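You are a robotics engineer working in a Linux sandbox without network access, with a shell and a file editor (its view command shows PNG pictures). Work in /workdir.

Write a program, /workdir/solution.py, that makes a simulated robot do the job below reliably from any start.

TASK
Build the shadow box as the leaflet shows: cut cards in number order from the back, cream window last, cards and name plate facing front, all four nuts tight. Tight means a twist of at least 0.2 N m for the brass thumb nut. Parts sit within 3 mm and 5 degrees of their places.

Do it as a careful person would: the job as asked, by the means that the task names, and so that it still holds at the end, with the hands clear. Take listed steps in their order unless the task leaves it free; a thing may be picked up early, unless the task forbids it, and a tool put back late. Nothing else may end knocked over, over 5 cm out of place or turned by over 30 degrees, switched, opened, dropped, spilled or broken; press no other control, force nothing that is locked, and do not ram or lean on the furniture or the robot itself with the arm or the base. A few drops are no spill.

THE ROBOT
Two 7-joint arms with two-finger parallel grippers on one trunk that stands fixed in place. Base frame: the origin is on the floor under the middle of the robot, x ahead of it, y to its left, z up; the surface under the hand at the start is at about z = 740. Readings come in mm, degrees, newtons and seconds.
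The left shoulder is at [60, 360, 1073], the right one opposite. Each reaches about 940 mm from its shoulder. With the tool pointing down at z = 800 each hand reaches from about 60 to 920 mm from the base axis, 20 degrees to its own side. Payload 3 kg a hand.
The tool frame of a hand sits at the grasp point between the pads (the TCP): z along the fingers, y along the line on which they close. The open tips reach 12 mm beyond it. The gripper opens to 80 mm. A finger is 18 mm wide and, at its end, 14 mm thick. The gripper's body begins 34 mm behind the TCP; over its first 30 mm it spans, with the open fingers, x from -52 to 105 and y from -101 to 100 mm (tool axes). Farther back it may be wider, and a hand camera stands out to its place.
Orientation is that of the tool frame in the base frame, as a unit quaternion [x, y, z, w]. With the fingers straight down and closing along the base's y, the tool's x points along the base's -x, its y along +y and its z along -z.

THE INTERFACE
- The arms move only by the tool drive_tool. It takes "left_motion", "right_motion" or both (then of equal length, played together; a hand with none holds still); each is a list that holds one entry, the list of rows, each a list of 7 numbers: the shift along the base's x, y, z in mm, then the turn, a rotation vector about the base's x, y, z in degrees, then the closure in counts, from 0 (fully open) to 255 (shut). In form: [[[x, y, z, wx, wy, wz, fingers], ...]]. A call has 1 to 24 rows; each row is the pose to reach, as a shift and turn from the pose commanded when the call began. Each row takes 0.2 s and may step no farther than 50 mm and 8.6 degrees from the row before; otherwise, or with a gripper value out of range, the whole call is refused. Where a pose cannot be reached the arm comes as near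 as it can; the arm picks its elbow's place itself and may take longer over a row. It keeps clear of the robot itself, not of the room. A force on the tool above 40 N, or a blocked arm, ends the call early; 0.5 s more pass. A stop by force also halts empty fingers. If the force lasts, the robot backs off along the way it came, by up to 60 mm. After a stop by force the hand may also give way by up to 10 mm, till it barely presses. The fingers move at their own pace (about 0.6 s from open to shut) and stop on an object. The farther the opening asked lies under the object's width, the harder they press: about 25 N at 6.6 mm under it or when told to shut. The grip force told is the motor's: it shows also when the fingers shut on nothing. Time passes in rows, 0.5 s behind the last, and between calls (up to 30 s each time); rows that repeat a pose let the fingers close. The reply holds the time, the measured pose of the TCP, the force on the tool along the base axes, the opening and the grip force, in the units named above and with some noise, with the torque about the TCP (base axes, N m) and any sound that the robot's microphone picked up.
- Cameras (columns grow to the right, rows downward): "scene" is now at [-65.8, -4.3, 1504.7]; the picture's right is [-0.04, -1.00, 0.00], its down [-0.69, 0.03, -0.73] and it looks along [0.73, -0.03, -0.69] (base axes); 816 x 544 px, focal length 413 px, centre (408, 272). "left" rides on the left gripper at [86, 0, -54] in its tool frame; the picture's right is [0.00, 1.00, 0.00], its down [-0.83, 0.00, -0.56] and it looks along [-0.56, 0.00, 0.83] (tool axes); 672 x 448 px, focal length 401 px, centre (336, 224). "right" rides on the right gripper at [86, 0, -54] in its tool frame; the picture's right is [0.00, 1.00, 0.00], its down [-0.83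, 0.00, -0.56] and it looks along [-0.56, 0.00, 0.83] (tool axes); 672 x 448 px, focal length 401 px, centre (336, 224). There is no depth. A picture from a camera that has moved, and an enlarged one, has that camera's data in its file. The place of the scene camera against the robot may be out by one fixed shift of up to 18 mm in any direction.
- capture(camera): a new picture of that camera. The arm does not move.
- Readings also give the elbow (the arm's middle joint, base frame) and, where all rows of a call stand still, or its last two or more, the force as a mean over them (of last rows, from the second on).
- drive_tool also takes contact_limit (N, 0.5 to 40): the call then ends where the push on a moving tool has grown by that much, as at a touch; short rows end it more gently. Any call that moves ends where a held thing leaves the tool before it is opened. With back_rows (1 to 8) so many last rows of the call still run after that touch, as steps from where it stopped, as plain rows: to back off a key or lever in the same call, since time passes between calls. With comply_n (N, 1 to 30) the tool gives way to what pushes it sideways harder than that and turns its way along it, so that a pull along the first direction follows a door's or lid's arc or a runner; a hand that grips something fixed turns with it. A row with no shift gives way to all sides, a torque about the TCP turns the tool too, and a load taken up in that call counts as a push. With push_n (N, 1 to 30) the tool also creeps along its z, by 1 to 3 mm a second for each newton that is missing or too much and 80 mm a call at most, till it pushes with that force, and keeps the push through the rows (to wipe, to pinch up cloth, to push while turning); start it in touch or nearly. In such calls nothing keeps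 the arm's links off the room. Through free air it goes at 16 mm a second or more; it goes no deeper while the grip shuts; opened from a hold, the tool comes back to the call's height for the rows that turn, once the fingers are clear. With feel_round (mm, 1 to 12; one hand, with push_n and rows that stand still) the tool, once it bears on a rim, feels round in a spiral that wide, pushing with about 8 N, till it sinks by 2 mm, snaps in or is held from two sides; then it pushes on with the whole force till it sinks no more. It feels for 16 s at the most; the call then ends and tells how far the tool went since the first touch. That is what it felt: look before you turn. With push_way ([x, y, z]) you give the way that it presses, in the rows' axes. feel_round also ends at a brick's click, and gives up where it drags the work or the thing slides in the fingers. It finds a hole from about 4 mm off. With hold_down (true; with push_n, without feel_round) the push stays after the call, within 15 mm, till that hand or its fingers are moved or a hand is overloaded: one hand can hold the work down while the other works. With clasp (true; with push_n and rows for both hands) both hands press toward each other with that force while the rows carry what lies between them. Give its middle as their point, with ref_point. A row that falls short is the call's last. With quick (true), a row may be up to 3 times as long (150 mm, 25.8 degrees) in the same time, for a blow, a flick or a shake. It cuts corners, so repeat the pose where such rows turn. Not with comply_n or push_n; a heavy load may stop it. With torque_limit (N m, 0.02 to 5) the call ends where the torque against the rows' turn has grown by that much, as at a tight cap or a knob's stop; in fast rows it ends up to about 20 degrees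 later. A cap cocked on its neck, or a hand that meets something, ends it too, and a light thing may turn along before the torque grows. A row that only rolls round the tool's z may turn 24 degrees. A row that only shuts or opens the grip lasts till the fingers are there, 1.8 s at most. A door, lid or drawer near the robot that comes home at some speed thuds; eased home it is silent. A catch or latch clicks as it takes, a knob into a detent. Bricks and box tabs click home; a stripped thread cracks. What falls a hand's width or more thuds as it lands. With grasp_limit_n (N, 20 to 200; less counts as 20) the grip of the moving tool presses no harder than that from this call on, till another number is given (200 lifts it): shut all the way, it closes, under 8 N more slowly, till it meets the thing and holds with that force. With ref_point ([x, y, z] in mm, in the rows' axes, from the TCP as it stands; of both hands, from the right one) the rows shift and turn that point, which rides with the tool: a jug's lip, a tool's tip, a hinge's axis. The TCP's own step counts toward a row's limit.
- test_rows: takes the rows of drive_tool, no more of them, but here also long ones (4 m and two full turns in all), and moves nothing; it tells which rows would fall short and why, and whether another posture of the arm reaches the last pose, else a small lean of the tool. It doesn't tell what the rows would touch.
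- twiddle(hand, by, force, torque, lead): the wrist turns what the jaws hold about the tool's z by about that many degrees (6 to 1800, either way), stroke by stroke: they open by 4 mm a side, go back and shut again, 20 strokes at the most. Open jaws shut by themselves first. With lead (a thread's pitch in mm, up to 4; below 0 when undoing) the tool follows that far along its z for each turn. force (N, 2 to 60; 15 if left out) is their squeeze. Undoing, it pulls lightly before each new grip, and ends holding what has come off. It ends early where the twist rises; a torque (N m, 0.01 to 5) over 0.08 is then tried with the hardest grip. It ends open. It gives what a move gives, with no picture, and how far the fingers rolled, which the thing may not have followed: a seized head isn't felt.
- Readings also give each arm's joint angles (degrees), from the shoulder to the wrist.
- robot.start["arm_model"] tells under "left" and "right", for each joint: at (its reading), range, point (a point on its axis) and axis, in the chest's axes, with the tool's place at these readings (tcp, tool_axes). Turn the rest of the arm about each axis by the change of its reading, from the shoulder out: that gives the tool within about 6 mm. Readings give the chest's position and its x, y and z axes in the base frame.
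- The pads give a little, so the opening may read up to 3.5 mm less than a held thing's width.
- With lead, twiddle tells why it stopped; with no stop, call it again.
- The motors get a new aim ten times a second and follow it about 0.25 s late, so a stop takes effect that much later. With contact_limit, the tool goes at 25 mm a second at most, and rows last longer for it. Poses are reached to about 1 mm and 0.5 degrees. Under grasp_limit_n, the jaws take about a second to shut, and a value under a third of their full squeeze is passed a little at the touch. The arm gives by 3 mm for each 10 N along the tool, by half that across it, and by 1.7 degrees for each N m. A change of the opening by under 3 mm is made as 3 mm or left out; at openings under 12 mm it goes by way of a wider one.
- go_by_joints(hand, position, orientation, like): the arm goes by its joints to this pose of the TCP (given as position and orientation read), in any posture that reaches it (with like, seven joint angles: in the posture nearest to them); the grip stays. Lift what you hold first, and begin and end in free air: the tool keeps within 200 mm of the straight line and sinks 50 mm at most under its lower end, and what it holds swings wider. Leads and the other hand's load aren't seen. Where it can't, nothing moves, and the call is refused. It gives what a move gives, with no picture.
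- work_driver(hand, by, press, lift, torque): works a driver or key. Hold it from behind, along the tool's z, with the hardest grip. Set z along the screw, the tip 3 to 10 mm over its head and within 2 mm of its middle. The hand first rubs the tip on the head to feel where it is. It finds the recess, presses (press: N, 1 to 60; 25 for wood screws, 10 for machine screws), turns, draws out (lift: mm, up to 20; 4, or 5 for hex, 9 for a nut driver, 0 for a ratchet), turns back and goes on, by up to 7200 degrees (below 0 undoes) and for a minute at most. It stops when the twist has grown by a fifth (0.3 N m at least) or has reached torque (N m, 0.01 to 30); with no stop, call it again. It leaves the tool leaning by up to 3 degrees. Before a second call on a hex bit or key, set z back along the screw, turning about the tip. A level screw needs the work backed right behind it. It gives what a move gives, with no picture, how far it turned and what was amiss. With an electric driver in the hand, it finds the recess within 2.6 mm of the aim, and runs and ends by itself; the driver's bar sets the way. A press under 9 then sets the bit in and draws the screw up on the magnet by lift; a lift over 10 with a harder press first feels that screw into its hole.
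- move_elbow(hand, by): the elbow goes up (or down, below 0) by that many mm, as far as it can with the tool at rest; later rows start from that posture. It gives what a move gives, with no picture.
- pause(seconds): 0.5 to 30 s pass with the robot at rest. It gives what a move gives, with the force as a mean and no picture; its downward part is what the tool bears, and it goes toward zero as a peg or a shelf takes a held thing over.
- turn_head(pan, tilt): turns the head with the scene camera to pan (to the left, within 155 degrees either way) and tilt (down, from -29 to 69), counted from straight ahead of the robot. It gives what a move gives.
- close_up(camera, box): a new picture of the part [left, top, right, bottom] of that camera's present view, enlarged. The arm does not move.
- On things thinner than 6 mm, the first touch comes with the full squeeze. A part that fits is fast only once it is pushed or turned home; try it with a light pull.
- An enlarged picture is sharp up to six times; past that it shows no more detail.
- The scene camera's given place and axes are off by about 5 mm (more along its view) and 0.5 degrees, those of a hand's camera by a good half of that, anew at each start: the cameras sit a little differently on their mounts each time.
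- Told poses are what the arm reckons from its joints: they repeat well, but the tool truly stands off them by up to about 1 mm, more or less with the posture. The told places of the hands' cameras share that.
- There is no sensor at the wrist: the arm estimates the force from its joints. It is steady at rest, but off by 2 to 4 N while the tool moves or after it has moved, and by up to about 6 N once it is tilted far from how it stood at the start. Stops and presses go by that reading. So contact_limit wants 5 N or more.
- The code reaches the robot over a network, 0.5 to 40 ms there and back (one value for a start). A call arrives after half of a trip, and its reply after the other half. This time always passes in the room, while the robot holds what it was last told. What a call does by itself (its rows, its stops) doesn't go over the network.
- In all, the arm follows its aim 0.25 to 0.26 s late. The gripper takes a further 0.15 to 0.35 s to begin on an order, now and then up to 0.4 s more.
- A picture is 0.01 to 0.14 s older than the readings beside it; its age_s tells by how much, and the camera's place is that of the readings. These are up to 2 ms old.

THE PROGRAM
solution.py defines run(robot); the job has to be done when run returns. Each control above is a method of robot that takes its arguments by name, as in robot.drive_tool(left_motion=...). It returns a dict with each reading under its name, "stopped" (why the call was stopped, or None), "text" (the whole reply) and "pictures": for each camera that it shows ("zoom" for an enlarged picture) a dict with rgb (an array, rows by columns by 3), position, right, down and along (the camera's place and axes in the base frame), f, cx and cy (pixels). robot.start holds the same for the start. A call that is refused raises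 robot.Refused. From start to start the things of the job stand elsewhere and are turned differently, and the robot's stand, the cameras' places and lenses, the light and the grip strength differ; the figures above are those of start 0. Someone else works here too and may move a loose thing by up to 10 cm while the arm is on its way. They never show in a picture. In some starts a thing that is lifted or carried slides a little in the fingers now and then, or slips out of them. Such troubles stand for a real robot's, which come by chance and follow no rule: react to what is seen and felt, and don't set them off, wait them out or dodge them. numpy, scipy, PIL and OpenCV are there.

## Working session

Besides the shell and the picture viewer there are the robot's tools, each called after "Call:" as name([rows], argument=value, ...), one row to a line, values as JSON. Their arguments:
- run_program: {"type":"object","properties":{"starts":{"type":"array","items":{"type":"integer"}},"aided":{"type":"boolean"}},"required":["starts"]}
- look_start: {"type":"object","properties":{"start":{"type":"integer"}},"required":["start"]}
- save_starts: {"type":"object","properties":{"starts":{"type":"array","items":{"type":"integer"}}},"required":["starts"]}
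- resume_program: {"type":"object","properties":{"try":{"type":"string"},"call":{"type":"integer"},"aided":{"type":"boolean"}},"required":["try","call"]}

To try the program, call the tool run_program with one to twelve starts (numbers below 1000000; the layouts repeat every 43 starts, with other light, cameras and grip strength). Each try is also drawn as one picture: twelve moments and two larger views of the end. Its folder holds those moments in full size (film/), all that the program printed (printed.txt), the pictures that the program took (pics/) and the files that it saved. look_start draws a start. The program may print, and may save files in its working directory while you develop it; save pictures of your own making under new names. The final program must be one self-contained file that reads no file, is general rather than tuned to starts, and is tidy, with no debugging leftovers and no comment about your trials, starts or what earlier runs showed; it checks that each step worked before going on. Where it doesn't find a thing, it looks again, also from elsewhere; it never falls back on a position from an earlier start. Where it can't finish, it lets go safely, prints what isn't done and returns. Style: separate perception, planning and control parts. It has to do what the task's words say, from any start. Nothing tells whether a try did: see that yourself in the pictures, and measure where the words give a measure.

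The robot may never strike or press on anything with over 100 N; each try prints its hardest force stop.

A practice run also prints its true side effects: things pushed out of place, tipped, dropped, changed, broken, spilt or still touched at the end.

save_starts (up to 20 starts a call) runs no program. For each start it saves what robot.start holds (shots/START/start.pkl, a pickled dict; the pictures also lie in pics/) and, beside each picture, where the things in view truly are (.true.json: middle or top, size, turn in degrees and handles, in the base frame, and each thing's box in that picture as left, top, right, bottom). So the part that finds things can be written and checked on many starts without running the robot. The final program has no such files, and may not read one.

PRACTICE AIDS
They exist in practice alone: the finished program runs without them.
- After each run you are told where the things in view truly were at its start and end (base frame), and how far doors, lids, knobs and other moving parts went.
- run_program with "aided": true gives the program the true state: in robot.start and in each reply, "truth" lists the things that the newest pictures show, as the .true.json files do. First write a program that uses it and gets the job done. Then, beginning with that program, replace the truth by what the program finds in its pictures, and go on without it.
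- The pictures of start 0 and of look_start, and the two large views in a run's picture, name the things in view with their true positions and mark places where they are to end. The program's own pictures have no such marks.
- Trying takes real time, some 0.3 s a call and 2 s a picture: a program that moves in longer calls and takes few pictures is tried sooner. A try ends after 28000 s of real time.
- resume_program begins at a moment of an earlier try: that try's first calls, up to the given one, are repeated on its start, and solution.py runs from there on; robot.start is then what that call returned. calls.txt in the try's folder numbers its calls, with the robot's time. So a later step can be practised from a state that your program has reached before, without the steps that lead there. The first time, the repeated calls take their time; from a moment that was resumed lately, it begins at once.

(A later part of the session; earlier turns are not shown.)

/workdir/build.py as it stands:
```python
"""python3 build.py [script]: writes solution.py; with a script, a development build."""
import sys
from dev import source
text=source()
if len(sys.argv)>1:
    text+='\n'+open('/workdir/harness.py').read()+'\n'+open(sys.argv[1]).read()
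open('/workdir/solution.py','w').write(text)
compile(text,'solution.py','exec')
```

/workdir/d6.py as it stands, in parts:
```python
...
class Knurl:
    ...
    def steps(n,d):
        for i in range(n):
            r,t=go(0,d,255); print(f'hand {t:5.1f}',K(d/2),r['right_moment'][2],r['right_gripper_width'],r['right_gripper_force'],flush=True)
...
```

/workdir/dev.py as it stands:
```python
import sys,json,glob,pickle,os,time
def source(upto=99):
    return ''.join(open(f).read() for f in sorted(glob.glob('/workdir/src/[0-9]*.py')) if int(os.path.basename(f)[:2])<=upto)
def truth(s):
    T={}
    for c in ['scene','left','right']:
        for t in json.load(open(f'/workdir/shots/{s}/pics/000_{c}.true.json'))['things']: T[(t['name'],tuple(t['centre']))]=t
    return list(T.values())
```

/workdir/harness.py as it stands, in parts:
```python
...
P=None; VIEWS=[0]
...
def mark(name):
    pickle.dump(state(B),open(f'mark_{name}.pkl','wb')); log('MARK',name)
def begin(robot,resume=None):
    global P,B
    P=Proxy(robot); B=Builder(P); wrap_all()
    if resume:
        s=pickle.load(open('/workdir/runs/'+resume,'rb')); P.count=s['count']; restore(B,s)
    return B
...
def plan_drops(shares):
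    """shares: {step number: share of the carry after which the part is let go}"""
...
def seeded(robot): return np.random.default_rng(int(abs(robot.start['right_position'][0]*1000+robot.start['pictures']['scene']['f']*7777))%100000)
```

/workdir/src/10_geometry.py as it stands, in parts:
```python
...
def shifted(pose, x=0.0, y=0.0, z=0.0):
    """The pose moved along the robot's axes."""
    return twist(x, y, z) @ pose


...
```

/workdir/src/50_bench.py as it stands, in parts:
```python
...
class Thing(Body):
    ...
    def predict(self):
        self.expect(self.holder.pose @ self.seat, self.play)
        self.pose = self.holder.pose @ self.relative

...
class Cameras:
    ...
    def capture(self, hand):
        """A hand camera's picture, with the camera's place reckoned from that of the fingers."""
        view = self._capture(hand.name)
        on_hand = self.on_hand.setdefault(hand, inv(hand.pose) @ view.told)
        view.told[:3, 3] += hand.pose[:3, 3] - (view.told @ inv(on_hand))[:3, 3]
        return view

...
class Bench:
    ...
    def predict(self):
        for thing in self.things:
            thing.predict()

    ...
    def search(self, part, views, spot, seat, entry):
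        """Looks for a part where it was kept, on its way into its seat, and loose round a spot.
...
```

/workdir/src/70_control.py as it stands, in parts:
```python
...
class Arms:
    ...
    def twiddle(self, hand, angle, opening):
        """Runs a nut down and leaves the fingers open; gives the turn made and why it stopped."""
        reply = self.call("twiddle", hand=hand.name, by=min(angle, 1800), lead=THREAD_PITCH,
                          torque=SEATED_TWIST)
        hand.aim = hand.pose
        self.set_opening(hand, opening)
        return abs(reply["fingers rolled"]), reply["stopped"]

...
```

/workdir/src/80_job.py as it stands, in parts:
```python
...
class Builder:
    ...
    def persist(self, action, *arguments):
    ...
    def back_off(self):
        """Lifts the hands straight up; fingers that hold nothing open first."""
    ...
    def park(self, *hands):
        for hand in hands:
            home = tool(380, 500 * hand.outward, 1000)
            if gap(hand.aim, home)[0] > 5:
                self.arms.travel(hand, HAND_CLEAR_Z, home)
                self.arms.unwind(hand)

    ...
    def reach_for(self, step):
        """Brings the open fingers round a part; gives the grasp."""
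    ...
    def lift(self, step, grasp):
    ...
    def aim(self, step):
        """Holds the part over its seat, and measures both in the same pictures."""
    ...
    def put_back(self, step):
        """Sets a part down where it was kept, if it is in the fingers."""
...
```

```bash
cd /workdir; head -40 runs/047_start74/printed.txt | cut -c1-220
```

```text
[41 t=93] ===== install0 left side
[45 t=102] track rack () ['0044_scene', '0045_right'] 0.97 [766.48  87.31   0.12] moved [0.43 0.3  0.02] 0.1s
[45 t=102] measure ['0044_scene', '0045_right'] sway [-0.07 -0.07  0.14] [-0.03 -0.16  0.29]
       left side 0.99 [-0.15 -0.07 -0.17 -0.01  0.2   0.02]
       rack 0.91 [-0.01 -0.17  0.    0.    0.   -0.01]
[47 t=105] feel limit 8 left 0.5 force [ 2.3 -0.2 -0.9] at [764.9 -27.6 856.6]
[50 t=107] grip [(23.9, 21.6)]
[52 t=111] STOPPED drive_tool stopped in row 5 (right hand): the held thing left the tool; the commanded pose is now the measured one [379.4, 499.8, 999.8] [715.1, -28.0, 1016.1]
[52 t=111] drive_tool ['heard: thud', 'stopped in row 5 (right hand): the held thing left the tool; the commanded pose is now the measured one']
Trying again: stopped in row 5 (right hand): the held thing left the tool; the commanded pose is now the measured one.
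[52 t=111] SETBACK stopped in row 5 (right hand): the held thing left the tool; the commanded pose is now the measured one
[54 t=112] STOPPED drive_tool stopped in row 1 (right hand): the held thing left the tool; the commanded pose is now the measured one [379.5, 500.0, 999.8] [715.1, -28.0, 1016.0]
[67 t=132] measure ['0059_scene', '0061_right', '0063_right', '0065_right'] sway [-0.03 -0.24  0.18] [-0.26 -0.05 -0.01]
       left side 0.4 [-0.28  0.08  0.    0.    0.   -0.05]
       base 0.92 [ 0.35 -0.86  0.    0.    0.   -0.02]
       rack 0.91 [-0.19  0.08  0.    0.    0.   -0.05]
       tray 0.95 [ 0.04  0.12  0.    0.    0.   -0.04]
[67 t=132] _adopt left side base [ 473.81 -103.81  883.79   -0.13    0.2    -0.13] support 0.26 best 0.40 -> 0.40
[67 t=132] _adopt left side table [ 714.96  -31.76  766.63    0.04   -4.99 -179.82] support 0.60 best 0.40 -> 0.40
[67 t=132] _adopt left side table [715.13 -25.69 766.34  -0.06  -0.08  -0.09] support 0.99 best 0.40 -> 0.99
[70 t=150] track rack () ['0069_scene', '0070_left'] 0.96 [766.07  86.83   0.06] moved [-0.22 -0.38  0.  ] 0.1s
[70 t=150] measure ['0069_scene', '0070_left'] sway [-0.02 -0.16  0.2 ] [ 0.1  -0.28  0.39]
       left side 0.96 [-0.56 -0.2  -0.23 -0.03  0.27  0.03]
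       rack 0.94 [0.28 0.28 0.   0.   0.   0.03]
[72 t=153] feel limit 8 left -0.5 force [-1.3 -0.4  1.2] at [715.2 -28.7 869.6]
[75 t=156] grip [(23.9, 22.1)]
[76 t=157] STOPPED drive_tool stopped in row 6 (left hand): the held thing left the tool; the commanded pose is now the measured one [715.5, -28.8, 894.2] [380.5, -500.1, 1000.0]
Trying again: stopped in row 6 (left hand): the held thing left the tool; the commanded pose is now the measured one.
[76 t=157] SETBACK stopped in row 6 (left hand): the held thing left the tool; the commanded pose is now the measured one
[90 t=178] measure ['0083_scene', '0085_left', '0087_left', '0089_left'] sway [-0.04 -0.46  0.02] [0.35 0.36 0.84]
       left side 0.34 [-0.14 -0.2   0.    0.    0.   -0.08]
       base 0.95 [-0.   -0.26  0.    0.    0.   -0.02]
       rack 0.92 [ 0.01 -0.21  0.    0.    0.   -0.08]
       tray 0.97 [-0.05 -0.36  0.    0.    0.    0.04]
[90 t=178] _adopt left side base [ 473.61 -103.65  876.31    0.14   -0.06    0.13] support 0.24 best 0.34 -> 0.34
[90 t=178] _adopt left side table [715.03 -25.96 766.57  -0.01  -0.05  -0.21] support 0.98 best 0.34 -> 0.98
[90 t=178] _adopt left side table [715.21 -32.48 766.67  -0.04   5.22 179.79] support 0.58 best 0.98 -> 0.98
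[93 t=195] track rack () ['0092_scene', '0093_left'] 0.98 [765.98  86.83   0.07] moved [-0.38 -0.08  0.06] 0.1s
[93 t=195] measure ['0092_scene', '0093_left'] sway [ 0.06 -0.16  0.12] [ 0.12 -0.22  0.32]
       left side 0.99 [-0.4  -0.06 -0.53 -0.11  0.22 -0.01]
```

```bash
cd /workdir && cat > e7.py <<'E'
def quick_screw(self,step):
    self.arms.twiddle(step.hand,150,step.opening); step.tolerance=7.0
    step.part.predict(); step.seat=shifted(step.seat,z=5.3)
Builder.screw_down=quick_screw
ATTEMPTS=3
def run(robot):
    b=begin(robot); rng=seeded(robot)
    order=[0,1,14,15]
    plan_drops({i:rng.uniform(0.15,0.95) for i in order})
    out=[]; whole=True
    try:
        b.persist(b.survey); b.persist(b.bring_base)
        for i in order:
            step=b.steps[i]
            def fetch(step):
                if step.part.lost: b.search(step)
                if step.part.holder is not step.hand: b.lift(step,b.reach_for(step))
                b.aim(step); b.put_back(step)
            try:
                b.persist(b.install if whole or i<2 else fetch,step); out.append(f'{i} ok')
            except Setback as s:
                out.append(f'{i} FAILED {s}'); whole=False; mark(f'fail{i}'); b.back_off(); b.put_back(step); b.park(*b.arms.hands); P.capture(camera='scene')
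            P.drop=None
    except Exception: traceback.print_exc(file=sys.stdout)
    print('.'*2500); print(*out,sep='\n')
E
python3 build.py e7.py && python3 lint.py | head -1
```

```text
undefined: set()
```

Call:
run_program(starts=[130,137,144,151,158,165])

```text
start 130: the program ran to its end; ended at 468 s after 250 calls; force stops 1, the hardest at 40 N; side effects: none; picture: runs/048_start130/film.png
truly, at the start (base frame, mm): shadow box base middle [654.0, -135.0, 814.0], turned -98.0 degrees; grooved side middle [665.0, 22.0, 808.0], turned 90.0 degrees; grooved side middle [665.0, -519.0, 814.0], turned -90.0 degrees; blue cut card middle [737.0, 137.0, 807.0], turned -90.0 degrees; yellow cut card middle [572.0, 137.0, 807.0], turned -90.0 degrees; purple cut card middle [667.0, 137.0, 807.0], turned -90.0 degrees; teal cut card middle [785.0, 137.0, 807.0], turned -90.0 degrees; beige cut card middle [620.0, 137.0, 807.0], turned -90.0 degrees; brown cut card middle [714.0, 137.0, 807.0], turned -90.0 degrees; red cut card middle [549.0, 137.0, 807.0], turned -90.0 degrees; white cut card middle [643.0, 137.0, 807.0], turned -90.0 degrees; pink cut card middle [761.0, 137.0, 807.0], turned -90.0 degrees; green cut card middle [596.0, 137.0, 808.0], turned -90.0 degrees; cream window card middle [690.0, 137.0, 808.0], turned -90.0 degrees; clear top plate middle [713.0, -388.0, 784.0], turned -90.0 degrees; brass name plate middle [560.0, -388.0, 769.0], turned -90.0 degrees
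truly, at the end (base frame, mm): shadow box base middle [480.0, -140.0, 814.0], turned -90.0 degrees; grooved side middle [572.0, -21.0, 796.0], turned 81.0 degrees; grooved side middle [483.0, -316.0, 773.0], turned -61.0 degrees; blue cut card middle [737.0, 137.0, 807.0], turned -90.0 degrees; yellow cut card middle [572.0, 137.0, 807.0], turned -90.0 degrees; purple cut card middle [667.0, 137.0, 807.0], turned -90.0 degrees; teal cut card middle [785.0, 137.0, 807.0], turned -90.0 degrees; beige cut card middle [620.0, 137.0, 807.0], turned -90.0 degrees; brown cut card middle [714.0, 137.0, 807.0], turned -90.0 degrees; red cut card middle [549.0, 137.0, 807.0], turned -90.0 degrees; white cut card middle [643.0, 137.0, 807.0], turned -90.0 degrees; pink cut card middle [761.0, 137.0, 807.0], turned -90.0 degrees; green cut card middle [596.0, 137.0, 808.0], turned -90.0 degrees; cream window card middle [690.0, 137.0, 808.0], turned -90.0 degrees; clear top plate middle [660.0, -212.0, 773.0], turned -124.0 degrees; brass name plate middle [559.0, -389.0, 769.0], turned -90.0 degrees
.........................................................................................................................................................................................................................................................................................................................................................................................................................................................................................................................................................................................................................................................................................................................................................................................................................................................................................................................................................................................................................................................................................................................................................................................................................................................................................................................................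.......................................................................................................................................................................................................................................................................................................................................................................................................................................................................................................................................................................................................................................................................................................................................................................................................................................................................................................................................................................................................
0 FAILED the fingers met something at the left side
1 FAILED the right side is nowhere that the fingers could take it from
14 FAILED the top plate is nowhere that the fingers could take it from
15 FAILED the fingers met something at the nut 1

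start 137: the program ran to its end; ended at 496 s after 253 calls; force stops 0; side effects: none; picture: runs/048_start137/film.png
truly, at the start (base frame, mm): shadow box base middle [727.0, -148.0, 814.0], turned -84.0 degrees; grooved side middle [715.0, 22.0, 808.0], turned 90.0 degrees; grooved side middle [715.0, -519.0, 814.0], turned -90.0 degrees; blue cut card middle [787.0, 137.0, 807.0], turned -90.0 degrees; yellow cut card middle [622.0, 137.0, 807.0], turned -90.0 degrees; purple cut card middle [717.0, 137.0, 807.0], turned -90.0 degrees; teal cut card middle [835.0, 137.0, 807.0], turned -90.0 degrees; beige cut card middle [670.0, 137.0, 807.0], turned -90.0 degrees; brown cut card middle [764.0, 137.0, 807.0], turned -90.0 degrees; red cut card middle [599.0, 137.0, 807.0], turned -90.0 degrees; white cut card middle [693.0, 137.0, 807.0], turned -90.0 degrees; pink cut card middle [811.0, 137.0, 807.0], turned -90.0 degrees; green cut card middle [646.0, 137.0, 808.0], turned -90.0 degrees; cream window card middle [740.0, 137.0, 808.0], turned -90.0 degrees; clear top plate middle [763.0, -388.0, 784.0], turned -90.0 degrees; brass name plate middle [610.0, -388.0, 769.0], turned -90.0 degrees
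truly, at the end (base frame, mm): shadow box base middle [480.0, -142.0, 814.0], turned -90.0 degrees; grooved side middle [489.0, -58.0, 818.0], turned 90.0 degrees; grooved side middle [556.0, -418.0, 776.0], turned -160.0 degrees; blue cut card middle [788.0, 137.0, 807.0], turned -90.0 degrees; yellow cut card middle [622.0, 137.0, 807.0], turned -90.0 degrees; purple cut card middle [717.0, 137.0, 807.0], turned -90.0 degrees; teal cut card middle [833.0, 137.0, 807.0], turned -90.0 degrees; beige cut card middle [670.0, 137.0, 807.0], turned -90.0 degrees; brown cut card middle [764.0, 137.0, 807.0], turned -90.0 degrees; red cut card middle [599.0, 137.0, 807.0], turned -90.0 degrees; white cut card middle [693.0, 137.0, 807.0], turned -90.0 degrees; pink cut card middle [812.0, 137.0, 807.0], turned -90.0 degrees; green cut card middle [646.0, 137.0, 808.0], turned -90.0 degrees; cream window card middle [740.0, 137.0, 808.0], turned -90.0 degrees; clear top plate middle [650.0, -221.0, 780.0], turned -68.0 degrees; brass name plate middle [609.0, -388.0, 769.0], turned -90.0 degrees
.........................................................................................................................................................................................................................................................................................................................................................................................................................................................................................................................................................................................................................................................................................................................................................................................................................................................................................................................................................................................................................................................................................................................................................................................................................................................................................................................................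......................................................................................................................................................................................................................................................................................................................................................................................................................................................................................................................................................................................................................................................................................................................................................................................................................................................................................................................................................................................................................................................
0 ok
1 FAILED the right side is nowhere that the fingers could take it from
14 FAILED the top plate is nowhere that the fingers could take it from
15 FAILED the fingers met something at the nut 1

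start 144: the program ran to its end; ended at 463 s after 249 calls; force stops 0; side effects: none; picture: runs/048_start144/film.png
truly, at the start (base frame, mm): shadow box base middle [639.0, -88.0, 814.0], turned 84.0 degrees; grooved side middle [715.0, 72.0, 808.0], turned 90.0 degrees; grooved side middle [715.0, -469.0, 814.0], turned -90.0 degrees; blue cut card middle [787.0, 187.0, 807.0], turned -90.0 degrees; yellow cut card middle [622.0, 187.0, 807.0], turned -90.0 degrees; purple cut card middle [717.0, 187.0, 807.0], turned -90.0 degrees; teal cut card middle [835.0, 187.0, 807.0], turned -90.0 degrees; beige cut card middle [670.0, 187.0, 807.0], turned -90.0 degrees; brown cut card middle [764.0, 187.0, 807.0], turned -90.0 degrees; red cut card middle [599.0, 187.0, 807.0], turned -90.0 degrees; white cut card middle [693.0, 187.0, 807.0], turned -90.0 degrees; pink cut card middle [811.0, 187.0, 807.0], turned -90.0 degrees; green cut card middle [646.0, 187.0, 808.0], turned -90.0 degrees; cream window card middle [740.0, 187.0, 808.0], turned -90.0 degrees; clear top plate middle [763.0, -338.0, 784.0], turned -90.0 degrees; brass name plate middle [610.0, -338.0, 769.0], turned -90.0 degrees
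truly, at the end (base frame, mm): shadow box base middle [510.0, -81.0, 814.0], turned -100.0 degrees; grooved side middle [533.0, 1.0, 818.0], turned 79.0 degrees; grooved side middle [732.0, -560.0, 752.0], turned 174.0 degrees; blue cut card middle [787.0, 187.0, 807.0], turned -90.0 degrees; yellow cut card middle [622.0, 187.0, 807.0], turned -90.0 degrees; purple cut card middle [717.0, 187.0, 807.0], turned -90.0 degrees; teal cut card middle [835.0, 187.0, 807.0], turned -90.0 degrees; beige cut card middle [670.0, 187.0, 807.0], turned -90.0 degrees; brown cut card middle [764.0, 187.0, 807.0], turned -90.0 degrees; red cut card middle [599.0, 187.0, 807.0], turned -90.0 degrees; white cut card middle [693.0, 187.0, 807.0], turned -90.0 degrees; pink cut card middle [811.0, 187.0, 807.0], turned -90.0 degrees; green cut card middle [646.0, 187.0, 808.0], turned -90.0 degrees; cream window card middle [740.0, 187.0, 808.0], turned -90.0 degrees; clear top plate middle [638.0, -205.0, 779.0], turned -117.0 degrees; brass name plate middle [610.0, -338.0, 769.0], turned -90.0 degrees
...........................................................................................................................................................................................................................................................................................................................................................................................................................................................................................................................................................................................................................................................................................................................................................................................................................................................................................................................................................................................................................................................................................................................................................................................................................................................................................................................................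....................................................................................................................................................................................................................................................................................................................................................................................................................................................................................................................................................................................................................................................................................................................................................................................................................................................................................................................................................................................................................................................
0 ok
1 FAILED the right side is nowhere that the fingers could take it from
14 FAILED the top plate is nowhere that the fingers could take it from
15 FAILED the fingers met something at the nut 1

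start 151: the program ran to its end; ended at 421 s after 236 calls; force stops 0; side effects: none; picture: runs/048_start151/film.png
truly, at the start (base frame, mm): shadow box base middle [777.0, 13.0, 814.0], turned -92.0 degrees; grooved side middle [765.0, 172.0, 808.0], turned 90.0 degrees; grooved side middle [765.0, -369.0, 814.0], turned -90.0 degrees; blue cut card middle [837.0, 287.0, 807.0], turned -90.0 degrees; yellow cut card middle [672.0, 287.0, 807.0], turned -90.0 degrees; purple cut card middle [767.0, 287.0, 807.0], turned -90.0 degrees; teal cut card middle [885.0, 287.0, 807.0], turned -90.0 degrees; beige cut card middle [720.0, 287.0, 807.0], turned -90.0 degrees; brown cut card middle [814.0, 287.0, 807.0], turned -90.0 degrees; red cut card middle [649.0, 287.0, 807.0], turned -90.0 degrees; white cut card middle [743.0, 287.0, 807.0], turned -90.0 degrees; pink cut card middle [861.0, 287.0, 807.0], turned -90.0 degrees; green cut card middle [696.0, 287.0, 808.0], turned -90.0 degrees; cream window card middle [790.0, 287.0, 808.0], turned -90.0 degrees; clear top plate middle [813.0, -238.0, 784.0], turned -90.0 degrees; brass name plate middle [660.0, -238.0, 769.0], turned -90.0 degrees
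truly, at the end (base frame, mm): shadow box base middle [494.0, 11.0, 814.0], turned -90.0 degrees; grooved side middle [741.0, 188.0, 820.0], turned 90.0 degrees; grooved side middle [777.0, -441.0, 767.0], turned 90.0 degrees; blue cut card middle [838.0, 287.0, 807.0], turned -90.0 degrees; yellow cut card middle [673.0, 288.0, 807.0], turned -90.0 degrees; purple cut card middle [767.0, 288.0, 807.0], turned -90.0 degrees; teal cut card middle [885.0, 287.0, 807.0], turned -90.0 degrees; beige cut card middle [720.0, 288.0, 807.0], turned -90.0 degrees; brown cut card middle [814.0, 288.0, 807.0], turned -90.0 degrees; red cut card middle [649.0, 287.0, 807.0], turned -90.0 degrees; white cut card middle [743.0, 288.0, 807.0], turned -90.0 degrees; pink cut card middle [861.0, 287.0, 807.0], turned -90.0 degrees; green cut card middle [696.0, 288.0, 807.0], turned -90.0 degrees; cream window card middle [791.0, 290.0, 812.0], turned -90.0 degrees; clear top plate middle [817.0, -239.0, 786.0], turned -91.0 degrees; brass name plate middle [661.0, -237.0, 769.0], turned -90.0 degrees
.............................................................................................................................................................................................................................................................................................................................................................................................................................................................................................................................................................................................................................................................................................................................................................................................................................................................................................................................................................................................................................................................................................................................................................................................................................................................................................................................................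...............................................................................................................................................................................................................................................................................................................................................................................................................................................................................................................................................................................................................................................................................................................................................................................................................................................................................................................................................................................................................................................................................................................
0 FAILED the fingers met something at the left side
1 FAILED the right side is nowhere that the fingers could take it from
14 ok
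15 ok

start 158: the program ran to its end; ended at 386 s after 233 calls; force stops 0; side effects: none; picture: runs/048_start158/film.png
truly, at the start (base frame, mm): shadow box base middle [673.0, -30.0, 814.0], turned -12.0 degrees; grooved side middle [715.0, 122.0, 808.0], turned 90.0 degrees; grooved side middle [715.0, -419.0, 814.0], turned -90.0 degrees; blue cut card middle [787.0, 237.0, 807.0], turned -90.0 degrees; yellow cut card middle [622.0, 237.0, 807.0], turned -90.0 degrees; purple cut card middle [717.0, 237.0, 807.0], turned -90.0 degrees; teal cut card middle [835.0, 237.0, 807.0], turned -90.0 degrees; beige cut card middle [670.0, 237.0, 807.0], turned -90.0 degrees; brown cut card middle [764.0, 237.0, 807.0], turned -90.0 degrees; red cut card middle [599.0, 237.0, 807.0], turned -90.0 degrees; white cut card middle [693.0, 237.0, 807.0], turned -90.0 degrees; pink cut card middle [811.0, 237.0, 807.0], turned -90.0 degrees; green cut card middle [646.0, 237.0, 808.0], turned -90.0 degrees; cream window card middle [740.0, 237.0, 808.0], turned -90.0 degrees; clear top plate middle [763.0, -288.0, 784.0], turned -90.0 degrees; brass name plate middle [610.0, -288.0, 769.0], turned -90.0 degrees
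truly, at the end (base frame, mm): shadow box base middle [531.0, -41.0, 814.0], turned -90.0 degrees; grooved side middle [538.0, 44.0, 818.0], turned 91.0 degrees; grooved side middle [540.0, -124.0, 818.0], turned -89.0 degrees; blue cut card middle [787.0, 237.0, 807.0], turned -90.0 degrees; yellow cut card middle [622.0, 237.0, 807.0], turned -90.0 degrees; purple cut card middle [717.0, 237.0, 807.0], turned -90.0 degrees; teal cut card middle [835.0, 237.0, 807.0], turned -90.0 degrees; beige cut card middle [670.0, 237.0, 807.0], turned -90.0 degrees; brown cut card middle [764.0, 237.0, 807.0], turned -90.0 degrees; red cut card middle [599.0, 237.0, 807.0], turned -90.0 degrees; white cut card middle [693.0, 237.0, 807.0], turned -90.0 degrees; pink cut card middle [811.0, 237.0, 807.0], turned -90.0 degrees; green cut card middle [646.0, 237.0, 808.0], turned -90.0 degrees; cream window card middle [740.0, 237.0, 808.0], turned -90.0 degrees; clear top plate middle [539.0, -41.0, 888.0], turned -90.0 degrees; brass name plate middle [610.0, -288.0, 769.0], turned -90.0 degrees
.............................................................................................................................................................................................................................................................................................................................................................................................................................................................................................................................................................................................................................................................................................................................................................................................................................................................................................................................................................................................................................................................................................................................................................................................................................................................................................................................................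..................................................................................................................................................................................................................................................................................................................................................................................................................................................................................................................................................................................................................................................................................................................................................................................................................................................................................................................................................................................................................................................................................................................................................................................................
0 ok
1 ok
14 ok
15 FAILED the right hand fell short

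start 165: the program ran to its end; ended at 393 s after 241 calls; force stops 1, the hardest at 149 N; side effects: none; picture: runs/048_start165/film.png
truly, at the start (base frame, mm): shadow box base middle [700.0, -37.0, 814.0], turned -100.0 degrees; grooved side middle [715.0, 122.0, 808.0], turned 90.0 degrees; grooved side middle [715.0, -419.0, 814.0], turned -90.0 degrees; blue cut card middle [787.0, 237.0, 807.0], turned -90.0 degrees; yellow cut card middle [622.0, 237.0, 807.0], turned -90.0 degrees; purple cut card middle [717.0, 237.0, 807.0], turned -90.0 degrees; teal cut card middle [835.0, 237.0, 807.0], turned -90.0 degrees; beige cut card middle [670.0, 237.0, 807.0], turned -90.0 degrees; brown cut card middle [764.0, 237.0, 807.0], turned -90.0 degrees; red cut card middle [599.0, 237.0, 807.0], turned -90.0 degrees; white cut card middle [693.0, 237.0, 807.0], turned -90.0 degrees; pink cut card middle [811.0, 237.0, 807.0], turned -90.0 degrees; green cut card middle [646.0, 237.0, 808.0], turned -90.0 degrees; cream window card middle [740.0, 237.0, 808.0], turned -90.0 degrees; clear top plate middle [763.0, -288.0, 784.0], turned -90.0 degrees; brass name plate middle [610.0, -288.0, 769.0], turned -90.0 degrees
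truly, at the end (base frame, mm): shadow box base middle [530.0, -40.0, 814.0], turned -90.0 degrees; grooved side middle [538.0, 44.0, 818.0], turned 90.0 degrees; grooved side middle [538.0, -124.0, 818.0], turned -90.0 degrees; blue cut card middle [787.0, 237.0, 807.0], turned -90.0 degrees; yellow cut card middle [622.0, 237.0, 807.0], turned -90.0 degrees; purple cut card middle [717.0, 237.0, 807.0], turned -90.0 degrees; teal cut card middle [835.0, 237.0, 807.0], turned -90.0 degrees; beige cut card middle [670.0, 237.0, 807.0], turned -90.0 degrees; brown cut card middle [764.0, 237.0, 807.0], turned -90.0 degrees; red cut card middle [599.0, 237.0, 807.0], turned -90.0 degrees; white cut card middle [693.0, 237.0, 807.0], turned -90.0 degrees; pink cut card middle [811.0, 237.0, 807.0], turned -90.0 degrees; green cut card middle [646.0, 237.0, 808.0], turned -90.0 degrees; cream window card middle [740.0, 237.0, 808.0], turned -90.0 degrees; clear top plate middle [537.0, -40.0, 888.0], turned -90.0 degrees; brass name plate middle [610.0, -288.0, 769.0], turned -90.0 degrees
.............................................................................................................................................................................................................................................................................................................................................................................................................................................................................................................................................................................................................................................................................................................................................................................................................................................................................................................................................................................................................................................................................................................................................................................................................................................................................................................................................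.........................................................................................................................................................................................................................................................................................................................................................................................................................................................................................................................................................................................................................................................................................................................................................................................................................................................................................................................................................................................................................................................
0 ok
1 ok
14 ok
15 FAILED stopped in row 19 (right hand): the force on the tool passed its limit at 149 N (the readings are from after the stop); the commanded pose is now the measured one
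```

```bash
cd /workdir; for s in 165 158; do echo "## $s"; awk '/===== install15/{p=1} p' runs/048_start$s/printed.txt | grep -v "^\.\.\." | cut -c1-260 | head -50; done
```

```text
## 165
[185 t=306] ===== install15 nut 1
[188 t=311] track tray () ['0187_scene', '0188_right'] 0.95 [ 763.67 -288.48   -0.03] moved [-0.11 -0.35 -0.05] 0.7s
[188 t=311] measure ['0187_scene', '0188_right'] sway [-0.09 -0.01 -0.58] [-0.34 -0.36  0.12]
       nut 1 0.88 [ 0.06 -0.09  0.03 -0.06  0.03  0.  ]
       tray 0.97 [ 0.23 -0.17  0.    0.    0.    0.01]
[190 t=314] feel limit 8 left -0.3 force [-1.1  1.   1.6] at [ 660.2 -221.7  772.5]
[190 t=314] will drop nut 1 after 230 of 429
[193 t=317] grip [(24.7, 30.9)]
[194 t=319] STOPPED drive_tool stopped in row 8 (right hand): the held thing left the tool; the commanded pose is now the measured one [379.9, 499.9, 1000.4] [659.7, -221.9, 797.2]
Trying again: stopped in row 8 (right hand): the held thing left the tool; the commanded pose is now the measured one.
[194 t=319] SETBACK stopped in row 8 (right hand): the held thing left the tool; the commanded pose is now the measured one
[209 t=342] measure ['0201_scene', '0203_right', '0205_right', '0207_right'] sway [-0.08  0.36 -0.45] [-0.16  0.37  0.13]
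       nut 1 0.9 [-0.18 -0.04  0.03  0.    0.07 -0.  ]
       base 0.96 [ 0.12 -0.13  0.    0.    0.    0.03]
       rack 0.97 [-0.2  -0.78  0.    0.    0.    0.01]
       tray 0.96 [-0.44  0.54  0.    0.    0.    0.02]
[209 t=342] _adopt nut 1 base [600.35  46.52 884.32   1.29   0.81   0.11] support 0.17 best 0.90 -> 0.90
[209 t=342] _adopt nut 1 table [ 659.94 -222.66  758.25   -0.      0.08   -0.  ] support 0.90 best 0.90 -> 0.90
[209 t=342] _adopt nut 1 table [ 667.2 -316.4  742.1    0.     0.     0. ] support 0.00 best 0.90 -> 0.90
[209 t=342] _adopt nut 1 table [ 809.04 -140.2   879.31   -0.06   -0.04    0.  ] support 0.49 best 0.90 -> 0.90
[212 t=349] track tray () ['0211_scene', '0212_right'] 0.95 [ 763.55 -288.31   -0.03] moved [ 0.1  -0.21 -0.03] 0.3s
[212 t=349] measure ['0211_scene', '0212_right'] sway [-0.11 -0.04 -0.56] [-0.3  -0.37  0.11]
       nut 1 0.92 [ 0.11 -0.07 -0.07  0.02  0.02 -0.  ]
       tray 0.94 [ 0.18 -0.17  0.    0.    0.    0.02]
[214 t=353] feel limit 8 left -0.1 force [-0.6  1.7  2. ] at [ 660.3 -223.1  772.7]
[217 t=355] grip [(25.0, 31.1)]
[221 t=361] STOPPED drive_tool the held thing left the tool (practice) [380.1, 499.9, 1000.3] [626.1, -68.8, 925.5]
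Trying again: the held thing left the tool (practice).
[221 t=361] SETBACK the held thing left the tool (practice)
[235 t=380] measure ['0228_scene', '0230_right', '0232_right', '0234_right'] sway [-0.01  0.21 -0.33] [-0.23  0.01  0.62]
       nut 1 0.35 [-0.22  0.26  0.    0.    0.    0.02]
       base 0.94 [ 0.08 -0.04  0.    0.    0.   -0.02]
       rack 0.97 [ 0.12 -0.06  0.    0.    0.    0.02]
       tray 0.96 [-0.2   0.3   0.    0.    0.    0.02]
[235 t=380] _adopt nut 1 base [601.84  45.46 889.26  -4.12  -4.55  -0.1 ] support 0.33 best 0.35 -> 0.35
[235 t=380] _adopt nut 1 table [ 649.31 -103.71  758.66    0.04    0.02    0.  ] support 0.26 best 0.35 -> 0.35
[235 t=380] _adopt nut 1 table [651.   -96.26 738.39   0.01   0.02  -0.  ] support 0.67 best 0.35 -> 0.67
[235 t=380] _adopt nut 1 table [763.57  10.75 879.63  -0.02  -0.05  -0.  ] support 0.55 best 0.67 -> 0.67
[236 t=387] STOPPED drive_tool stopped in row 19 (right hand): the force on the tool passed its limit at 149 N (the readings are from after t [379.5, 499.9, 1000.4] [656.5, -95.7, 844.6]
[236 t=387] MARK fail15
[236 t=387] SETBACK stopped in row 19 (right hand): the force on the tool passed its limit at 149 N (the readings are from after the stop); the commanded pose is now the measured one
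0 ok
1 ok
14 ok
15 FAILED stopped in row 19 (right hand): the force on the tool passed its limit at 149 N (the readings are from after the stop); the commanded pose is now the measured one
## 158
[186 t=310] ===== install15 nut 1
[189 t=316] track tray () ['0188_scene', '0189_right'] 0.96 [ 763.46 -288.14   -0.01] moved [ 0.35 -0.06 -0.05] 0.2s
[189 t=316] measure ['0188_scene', '0189_right'] sway [-0.02 -0.02 -0.57] [-0.35 -0.1  -0.17]
       nut 1 0.95 [ 0.07  0.01 -0.09 -0.02  0.02  0.  ]
       tray 0.95 [ 0.24 -0.19  0.    0.    0.    0.02]
[191 t=318] feel limit 8 left 0.2 force [-1.1  0.   0.8] at [ 660.2 -221.9  773. ]
[191 t=318] will drop nut 1 after 210 of 428
[194 t=321] grip [(24.6, 38.5)]
[198 t=327] STOPPED drive_tool the held thing left the tool (practice) [379.9, 499.6, 999.9] [625.2, -69.1, 925.7]
Trying again: the held thing left the tool (practice).
[198 t=327] SETBACK the held thing left the tool (practice)
[213 t=348] measure ['0206_scene', '0208_right', '0210_right', '0212_right'] sway [ 0.25 -0.07 -0.47] [0.   0.06 0.49]
       nut 1 0.26 [-0.03  0.39  0.    0.    0.   -0.03]
       base 0.94 [ 0.28 -0.28  0.    0.    0.    0.  ]
       rack 0.97 [-0.04 -0.22  0.    0.    0.    0.06]
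       tray 0.96 [-0.06  0.34  0.    0.    0.   -0.03]
[213 t=348] _adopt nut 1 base [600.2   45.58 884.05  -2.11  -2.43   0.3 ] support 0.26 best 0.26 -> 0.26
[213 t=348] _adopt nut 1 table [ 652.02 -110.91  758.3     0.02    0.03    0.  ] support 0.32 best 0.26 -> 0.26
[213 t=348] _adopt nut 1 table [ 654.21 -104.68  739.4    -0.03    0.02   -0.  ] support 0.58 best 0.26 -> 0.26
[213 t=348] _adopt nut 1 table [772.38 -91.95 879.4    0.02  -0.05  -0.  ] support 0.51 best 0.26 -> 0.26
[222 t=365] measure ['0214_scene', '0216_right', '0218_right', '0220_right'] sway [ 0.1   0.   -0.55] [ 0.05  0.33 -0.11]
       nut 1 0.16 [-0.12  0.1   0.    0.    0.   -0.01]
       base 0.92 [-0.06  0.07  0.    0.    0.    0.02]
       rack 0.96 [-0.09  0.09  0.    0.    0.    0.05]
       tray 0.98 [-0.13  0.08  0.    0.    0.   -0.01]
[222 t=365] _adopt nut 1 base [599.31  45.94 884.13  -0.2   -0.62   0.37] support 0.19 best 0.16 -> 0.16
[222 t=365] _adopt nut 1 table [ 648.64 -105.55  759.09   -0.03    0.02   -0.  ] support 0.35 best 0.16 -> 0.16
[222 t=365] _adopt nut 1 table [ 654.46 -104.27  738.     -0.03    0.02   -0.  ] support 0.72 best 0.16 -> 0.72
[222 t=365] _adopt nut 1 table [ 810.72 -190.61  878.23    0.05   -0.02    0.  ] support 0.46 best 0.72 -> 0.72
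[223 t=374] POSTURE drive_tool right [-93.2, -98.7, 75.3, 114.8, 91.9, 106.9, 119.0] [157.0, -49.0, 1046.1] [602.3, -180.6, 947.8]
Trying again: the right hand fell short.
[223 t=374] SETBACK the right hand fell short
[226 t=376] POSTURE drive_tool right [-93.2, -98.6, 75.3, 114.9, 91.9, 106.9, 118.8] [158.0, -49.1, 1047.1] [602.2, -180.8, 948.2]
[227 t=377] POSTURE drive_tool right [-93.2, -98.6, 75.3, 114.9, 91.9, 106.9, 118.8] [158.0, -49.1, 1047.1] [602.2, -180.8, 948.1]
[227 t=377] MARK fail15
[227 t=377] SETBACK the right hand fell short
[230 t=378] POSTURE drive_tool right [-93.2, -98.6, 75.3, 114.9, 91.9, 106.9, 118.8] [158.0, -49.1, 1047.1] [602.2, -180.8, 948.1]
0 ok
1 ok
14 ok
15 FAILED the right hand fell short
```

```bash
cd /workdir && grep -H "STOPPED.*left the tool" runs/*/printed.txt | grep -v practice | cut -c1-75,150-260; grep -l "left the tool" runs/*/printed.txt | tr '\n' ' '; echo; for s in 130 137 144 151; do echo "## $s"; grep -E "=====|SETBACK|STOPPED|_adopt.*table|feel limit 8|will drop" runs/048_start$s/printed.txt | cut -c1-190 | awk '!/_adopt/ || $(NF-4)>0.5'; done
```

```text
runs/042_start74/printed.txt:[53 t=112] STOPPED drive_tool stopped in row 3 measured one [380.1, 499.5, 999.3] [641.1, -52.2, 1014.7]
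runs/043_start74/printed.txt:[186 t=300] STOPPED drive_tool stopped in row e measured one [379.6, 500.9, 999.5] [658.0, -292.2, 926.1]
runs/047_start74/printed.txt:[52 t=111] STOPPED drive_tool stopped in row 5 measured one [379.4, 499.8, 999.8] [715.1, -28.0, 1016.1]
runs/047_start74/printed.txt:[54 t=112] STOPPED drive_tool stopped in row 1 measured one [379.5, 500.0, 999.8] [715.1, -28.0, 1016.0]
runs/047_start74/printed.txt:[76 t=157] STOPPED drive_tool stopped in row 6measured one [715.5, -28.8, 894.2] [380.5, -500.1, 1000.0]
runs/048_start165/printed.txt:[194 t=319] STOPPED drive_tool stopped in rowhe measured one [379.9, 499.9, 1000.4] [659.7, -221.9, 797.2]
runs/006_start0/printed.txt runs/032_start4/printed.txt runs/042_start74/printed.txt runs/043_start74/printed.txt runs/045_start0/printed.txt runs/045_start15/printed.txt runs/045_start20/printed.txt runs/045_start25/printed.txt runs/045_start27/printed.txt runs/045_start36/printed.txt runs/045_start5/printed.txt runs/045_start9/printed.txt runs/047_start74/printed.txt runs/048_start130/printed.txt runs/048_start137/printed.txt runs/048_start144/printed.txt runs/048_start151/printed.txt runs/048_start158/printed.txt runs/048_start165/printed.txt 
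## 130
[0 t=0] ===== survey
[29 t=51] _adopt nut 1 table [ 602.35 -294.94  758.13    0.07    0.12   -0.  ] support 0.82 best 0.29 -> 0.82
[29 t=51] ===== bring_base
[41 t=84] ===== install0 left side
[48 t=97] feel limit 8 left -0.0 force [ 0.2 -0.3  0.1] at [664.9  21.3 856.4]
[48 t=97] will drop left side after 169 of 313
[55 t=106] STOPPED drive_tool the held thing left the tool (practice) [519.9, -35.0, 1015.9] [379.9, -499.9, 1000.2]
[55 t=106] SETBACK the held thing left the tool (practice)
[69 t=125] _adopt left side table [571.45 -23.72 740.23   0.33   4.81 170.74] support 0.61 best 0.27 -> 0.27
[69 t=125] _adopt left side table [572.4  -17.67 740.02  -0.07   0.02  -9.25] support 0.98 best 0.27 -> 0.98
[74 t=146] STOPPED drive_tool stopped in row 5 (left hand): the force on the tool changed by as much as was asked; the commanded pose now li [573.4, -21.0, 854.4] [380.1, -499.9, 999.9]
[75 t=147] STOPPED drive_tool stopped in row 3 (left hand): the force on the tool changed by as much as was asked; the commanded pose now li [571.8, -20.5, 854.4] [380.0, -500.0, 999.9]
[75 t=147] feel limit 8 left 10.2 force [ 0.8 -0.8  1.8] at [571.8 -20.5 854.4]
[75 t=147] SETBACK the fingers met something at the left side
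[83 t=154] STOPPED drive_tool stopped in row 4 (left hand): the force on the tool passed its limit at 40 N (the readings are from after the  [571.0, -20.2, 854.9] [380.1, -500.0, 999.9]
[84 t=155] STOPPED drive_tool stopped in row 3 (left hand): the force on the tool changed by as much as was asked; the commanded pose now li [572.1, -21.1, 854.3] [380.0, -499.9, 999.9]
[84 t=155] feel limit 8 left 10.1 force [-1.   0.3 -1.1] at [572.1 -21.1 854.3]
[84 t=155] SETBACK the fingers met something at the left side
[89 t=161] ===== install1 right side
[94 t=167] feel limit 8 left 0.4 force [-0.1  0.   0.4] at [ 665.2 -519.   862.8]
[94 t=167] will drop right side after 445 of 481
[101 t=177] STOPPED drive_tool the held thing left the tool (practice) [379.8, 500.3, 1000.0] [488.7, -224.5, 1003.5]
[101 t=177] SETBACK the held thing left the tool (practice)
[123 t=217] SETBACK the right side is nowhere that the fingers could take it from
[143 t=264] SETBACK the right side is nowhere that the fingers could take it from
[147 t=273] ===== fetch14 top plate
[152 t=279] feel limit 8 left 0.2 force [-0.3  0.6  0.1] at [ 712.7 -387.6  794.9]
[152 t=279] will drop top plate after 257 of 455
[159 t=288] STOPPED drive_tool the held thing left the tool (practice) [379.8, 500.3, 1000.0] [557.0, -233.2, 936.3]
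[159 t=288] SETBACK the held thing left the tool (practice)
[189 t=354] SETBACK the top plate is nowhere that the fingers could take it from
[217 t=425] SETBACK the top plate is nowhere that the fingers could take it from
[221 t=435] ===== fetch15 nut 1
[226 t=442] STOPPED drive_tool stopped in row 3 (right hand): the force on the tool changed by as much as was asked; the commanded pose now l [379.6, 500.3, 999.9] [602.6, -294.7, 795.0]
[227 t=443] STOPPED drive_tool stopped in row 3 (right hand): the force on the tool changed by as much as was asked; the commanded pose now l [379.6, 500.4, 999.8] [603.4, -295.0, 794.7]
[227 t=443] feel limit 8 left 21.9 force [0.3 0.7 1.3] at [ 603.4 -295.   794.7]
[227 t=443] SETBACK the fingers met something at the nut 1
[235 t=451] STOPPED drive_tool stopped in row 3 (right hand): the force on the tool changed by as much as was asked; the commanded pose now l [379.6, 500.3, 999.9] [602.7, -294.5, 794.6]
[236 t=452] STOPPED drive_tool stopped in row 3 (right hand): the force on the tool changed by as much as was asked; the commanded pose now l [379.7, 500.2, 999.9] [603.0, -294.8, 794.6]
[236 t=452] feel limit 8 left 21.8 force [-0.6  1.2  2.6] at [ 603.  -294.8  794.6]
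[236 t=452] SETBACK the fingers met something at the nut 1
[244 t=460] STOPPED drive_tool stopped in row 3 (right hand): the force on the tool changed by as much as was asked; the commanded pose now l [379.7, 500.3, 999.8] [603.0, -295.2, 794.5]
[245 t=461] STOPPED drive_tool stopped in row 3 (right hand): the force on the tool changed by as much as was asked; the commanded pose now l [379.6, 500.2, 999.9] [602.3, -296.1, 794.5]
[245 t=461] feel limit 8 left 21.6 force [-0.4  0.6  1.9] at [ 602.3 -296.1  794.5]
[245 t=461] SETBACK the fingers met something at the nut 1
## 137
[0 t=0] ===== survey
[29 t=51] ===== bring_base
[41 t=85] ===== install0 left side
[48 t=98] feel limit 8 left -0.5 force [-1.4 -1.5 -0.1] at [715.1  22.5 855.5]
[48 t=98] will drop left side after 170 of 360
[55 t=107] STOPPED drive_tool the held thing left the tool (practice) [558.6, -24.2, 1014.7] [380.1, -500.0, 999.9]
[55 t=107] SETBACK the held thing left the tool (practice)
[69 t=126] _adopt left side table [616.68 -16.62 761.7   30.3    2.28 -36.21] support 0.95 best 0.32 -> 0.95
[74 t=147] feel limit 8 left 0.2 force [-1.1 -0.3  2.4] at [602.7 -68.3 850.5]
[91 t=167] ===== install1 right side
[97 t=178] feel limit 8 left 0.5 force [ 0.8 -0.9  0.5] at [ 714.9 -519.3  862.9]
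[97 t=178] will drop right side after 256 of 503
[104 t=187] STOPPED drive_tool the held thing left the tool (practice) [380.3, 499.7, 999.9] [566.9, -355.8, 1015.8]
[104 t=187] SETBACK the held thing left the tool (practice)
[134 t=251] SETBACK the right side is nowhere that the fingers could take it from
[162 t=326] SETBACK the right side is nowhere that the fingers could take it from
[166 t=339] ===== fetch14 top plate
[171 t=346] feel limit 8 left -0.1 force [-0.1 -1.4  1.2] at [ 763.1 -388.6  794.4]
[171 t=346] will drop top plate after 303 of 487
[178 t=355] STOPPED drive_tool the held thing left the tool (practice) [380.3, 499.7, 999.9] [541.2, -196.2, 935.8]
[178 t=355] SETBACK the held thing left the tool (practice)
[201 t=398] SETBACK the top plate is nowhere that the fingers could take it from
[220 t=446] SETBACK the top plate is nowhere that the fingers could take it from
[224 t=459] ===== fetch15 nut 1
[229 t=466] STOPPED drive_tool stopped in row 4 (right hand): the force on the tool changed by as much as was asked; the commanded pose now l [380.2, 499.7, 999.9] [659.2, -322.9, 787.9]
[230 t=467] STOPPED drive_tool stopped in row 3 (right hand): the force on the tool changed by as much as was asked; the commanded pose now l [380.2, 499.7, 999.9] [659.5, -322.4, 787.8]
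[230 t=467] feel limit 8 left 15.1 force [0.6 0.  2.7] at [ 659.5 -322.4  787.8]
[230 t=467] SETBACK the fingers met something at the nut 1
[238 t=477] STOPPED drive_tool stopped in row 3 (right hand): the force on the tool changed by as much as was asked; the commanded pose now l [380.2, 499.8, 999.9] [660.6, -322.1, 791.5]
[239 t=478] STOPPED drive_tool stopped in row 3 (right hand): the force on the tool changed by as much as was asked; the commanded pose now l [380.3, 499.6, 1000.0] [659.2, -321.9, 790.7]
[239 t=478] feel limit 8 left 17.9 force [0.4 0.2 5.2] at [ 659.2 -321.9  790.7]
[239 t=478] SETBACK the fingers met something at the nut 1
[247 t=489] STOPPED drive_tool stopped in row 4 (right hand): the force on the tool changed by as much as was asked; the commanded pose now l [380.3, 499.7, 999.9] [659.6, -323.0, 788.0]
[248 t=490] STOPPED drive_tool stopped in row 3 (right hand): the force on the tool changed by as much as was asked; the commanded pose now l [380.3, 499.6, 1000.0] [659.1, -322.5, 787.9]
[248 t=490] feel limit 8 left 15.2 force [-0.2 -1.1  2.5] at [ 659.1 -322.5  787.9]
[248 t=490] SETBACK the fingers met something at the nut 1
## 144
[0 t=0] ===== survey
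[29 t=51] ===== bring_base
[54 t=110] ===== install0 left side
[60 t=120] feel limit 8 left 0.1 force [-1.4  0.2 -0.3] at [715.4  72.  856.2]
[60 t=120] will drop left side after 210 of 316
[67 t=129] STOPPED drive_tool the held thing left the tool (practice) [537.4, -5.2, 1015.1] [379.9, -500.2, 1000.0]
[67 t=129] SETBACK the held thing left the tool (practice)
[81 t=148] _adopt left side table [626.72  29.18 756.61  13.15   8.44 -19.58] support 0.97 best 0.25 -> 0.97
[81 t=148] _adopt left side table [624.63  23.66 755.34  11.88 -18.67 158.91] support 0.69 best 0.97 -> 0.97
[86 t=168] feel limit 8 left 0.1 force [-0.3 -0.1 -0.4] at [636.8   0.3 856.4]
[103 t=187] ===== install1 right side
[109 t=197] feel limit 8 left 0.2 force [ 0.8 -0.2  0.4] at [ 715.4 -468.4  862.5]
[109 t=197] will drop right side after 103 of 482
[115 t=205] STOPPED drive_tool the held thing left the tool (practice) [380.4, 500.0, 999.9] [665.2, -468.5, 1015.7]
[115 t=205] SETBACK the held thing left the tool (practice)
[138 t=248] _adopt right side table [ 790.75 -154.59  868.31   -0.33   -9.62 -173.78] support 0.52 best 0.42 -> 0.42
[138 t=248] SETBACK the right side is nowhere that the fingers could take it from
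[158 t=296] SETBACK the right side is nowhere that the fingers could take it from
[162 t=305] ===== fetch14 top plate
[167 t=312] feel limit 8 left 0.4 force [ 1.1 -1.4 -0.2] at [ 763.4 -337.9  795.1]
[167 t=312] will drop top plate after 317 of 455
[174 t=321] STOPPED drive_tool the held thing left the tool (practice) [380.3, 499.7, 1000.1] [561.2, -121.7, 935.9]
[174 t=321] SETBACK the held thing left the tool (practice)
[196 t=362] SETBACK the top plate is nowhere that the fingers could take it from
[216 t=418] SETBACK the top plate is nowhere that the fingers could take it from
[220 t=430] ===== fetch15 nut 1
[225 t=437] STOPPED drive_tool stopped in row 2 (right hand): the force on the tool changed by as much as was asked; the commanded pose now l [380.2, 499.9, 1000.1] [659.1, -272.1, 793.5]
[226 t=438] STOPPED drive_tool stopped in row 3 (right hand): the force on the tool changed by as much as was asked; the commanded pose now l [380.3, 499.9, 1000.1] [659.4, -272.0, 793.5]
[226 t=438] feel limit 8 left 20.8 force [ 1.1 -0.1 -1.3] at [ 659.4 -272.   793.5]
[226 t=438] SETBACK the fingers met something at the nut 1
[234 t=446] STOPPED drive_tool stopped in row 3 (right hand): the force on the tool changed by as much as was asked; the commanded pose now l [380.2, 499.9, 1000.1] [660.2, -271.2, 793.5]
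[235 t=447] STOPPED drive_tool stopped in row 3 (right hand): the force on the tool changed by as much as was asked; the commanded pose now l [380.2, 499.9, 1000.1] [660.5, -271.2, 792.8]
[235 t=447] feel limit 8 left 19.0 force [ 1.  -0.3 -0.8] at [ 660.5 -271.2  792.8]
[235 t=447] SETBACK the fingers met something at the nut 1
[243 t=455] STOPPED drive_tool stopped in row 4 (right hand): the force on the tool changed by as much as was asked; the commanded pose now l [380.2, 499.9, 1000.1] [660.0, -271.2, 788.1]
[244 t=456] STOPPED drive_tool stopped in row 3 (right hand): the force on the tool changed by as much as was asked; the commanded pose now l [380.2, 500.0, 1000.1] [661.1, -270.5, 787.9]
[244 t=456] feel limit 8 left 14.0 force [ 0.  -1.4  3.6] at [ 661.1 -270.5  787.9]
[244 t=456] SETBACK the fingers met something at the nut 1
## 151
[0 t=0] ===== survey
[28 t=50] ===== bring_base
[40 t=83] ===== install0 left side
[47 t=96] feel limit 8 left 0.8 force [0.8 0.4 0.3] at [765.1 172.6 856.8]
[47 t=96] will drop left side after 96 of 393
[53 t=103] STOPPED drive_tool the held thing left the tool (practice) [714.7, 172.1, 1015.5] [380.2, -499.9, 1000.4]
[53 t=103] SETBACK the held thing left the tool (practice)
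[68 t=127] _adopt left side table [737.59 174.03 766.46 -18.17   3.33  -0.53] support 0.94 best 0.33 -> 0.94
[68 t=127] _adopt left side table [737.69 167.84 768.58   5.26  33.49 176.49] support 0.62 best 0.94 -> 0.94
[73 t=146] STOPPED drive_tool stopped in row 3 (left hand): the force on the tool changed by as much as was asked; the commanded pose now li [745.9, 210.0, 885.7] [380.1, -500.0, 1000.4]
[74 t=148] STOPPED drive_tool stopped in row 3 (left hand): the force on the tool changed by as much as was asked; the commanded pose now li [745.4, 210.3, 885.4] [380.1, -499.9, 1000.4]
[74 t=148] feel limit 8 left 19.6 force [-0.8  1.   3.6] at [745.4 210.3 885.4]
[74 t=148] SETBACK the fingers met something at the left side
[82 t=154] STOPPED drive_tool stopped in row 3 (left hand): the force on the tool changed by as much as was asked; the commanded pose now li [746.1, 209.2, 885.6] [380.2, -500.0, 1000.4]
[83 t=156] STOPPED drive_tool stopped in row 3 (left hand): the force on the tool changed by as much as was asked; the commanded pose now li [744.0, 209.4, 885.6] [380.2, -500.0, 1000.4]
[83 t=156] feel limit 8 left 19.9 force [0.3 0.4 4.7] at [744.  209.4 885.6]
[83 t=156] SETBACK the fingers met something at the left side
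[88 t=161] ===== install1 right side
[93 t=167] feel limit 8 left 0.4 force [ 1.3  0.  -0.5] at [ 764.4 -368.8  862.8]
[93 t=167] will drop right side after 123 of 525
[99 t=175] STOPPED drive_tool the held thing left the tool (practice) [380.0, 500.4, 998.9] [714.3, -369.0, 1015.3]
[99 t=175] SETBACK the held thing left the tool (practice)
[121 t=216] SETBACK the right side is nowhere that the fingers could take it from
[141 t=266] SETBACK the right side is nowhere that the fingers could take it from
[145 t=276] ===== fetch14 top plate
[150 t=284] feel limit 8 left 0.0 force [2.  0.3 0.6] at [ 813.4 -237.9  794.7]
[150 t=284] will drop top plate after 323 of 514
[157 t=293] STOPPED drive_tool the held thing left the tool (practice) [380.3, 500.1, 998.7] [562.2, -44.7, 935.5]
[157 t=293] SETBACK the held thing left the tool (practice)
[172 t=313] _adopt top plate table [ 662.46 -116.19  767.6    -7.96    5.41    3.62] support 0.84 best 0.21 -> 0.84
[177 t=334] feel limit 8 left 0.1 force [ 3.1 -0.7 -0.8] at [ 665.1 -112.8  791.8]
[190 t=350] ===== fetch15 nut 1
[196 t=361] feel limit 8 left -0.1 force [ 2.4 -1.5 -0.5] at [ 708.9 -172.3  772.6]
[196 t=361] will drop nut 1 after 214 of 459
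[203 t=369] STOPPED drive_tool the held thing left the tool (practice) [380.3, 500.1, 998.7] [644.8, -52.6, 925.8]
[203 t=369] SETBACK the held thing left the tool (practice)
[218 t=394] _adopt nut 1 table [684.01 -12.92 738.23  -0.01   0.06  -0.  ] support 0.79 best 0.19 -> 0.79
[223 t=405] feel limit 8 left 0.1 force [ 2.6 -1.2 -0.4] at [684.1 -13.  752.4]
```

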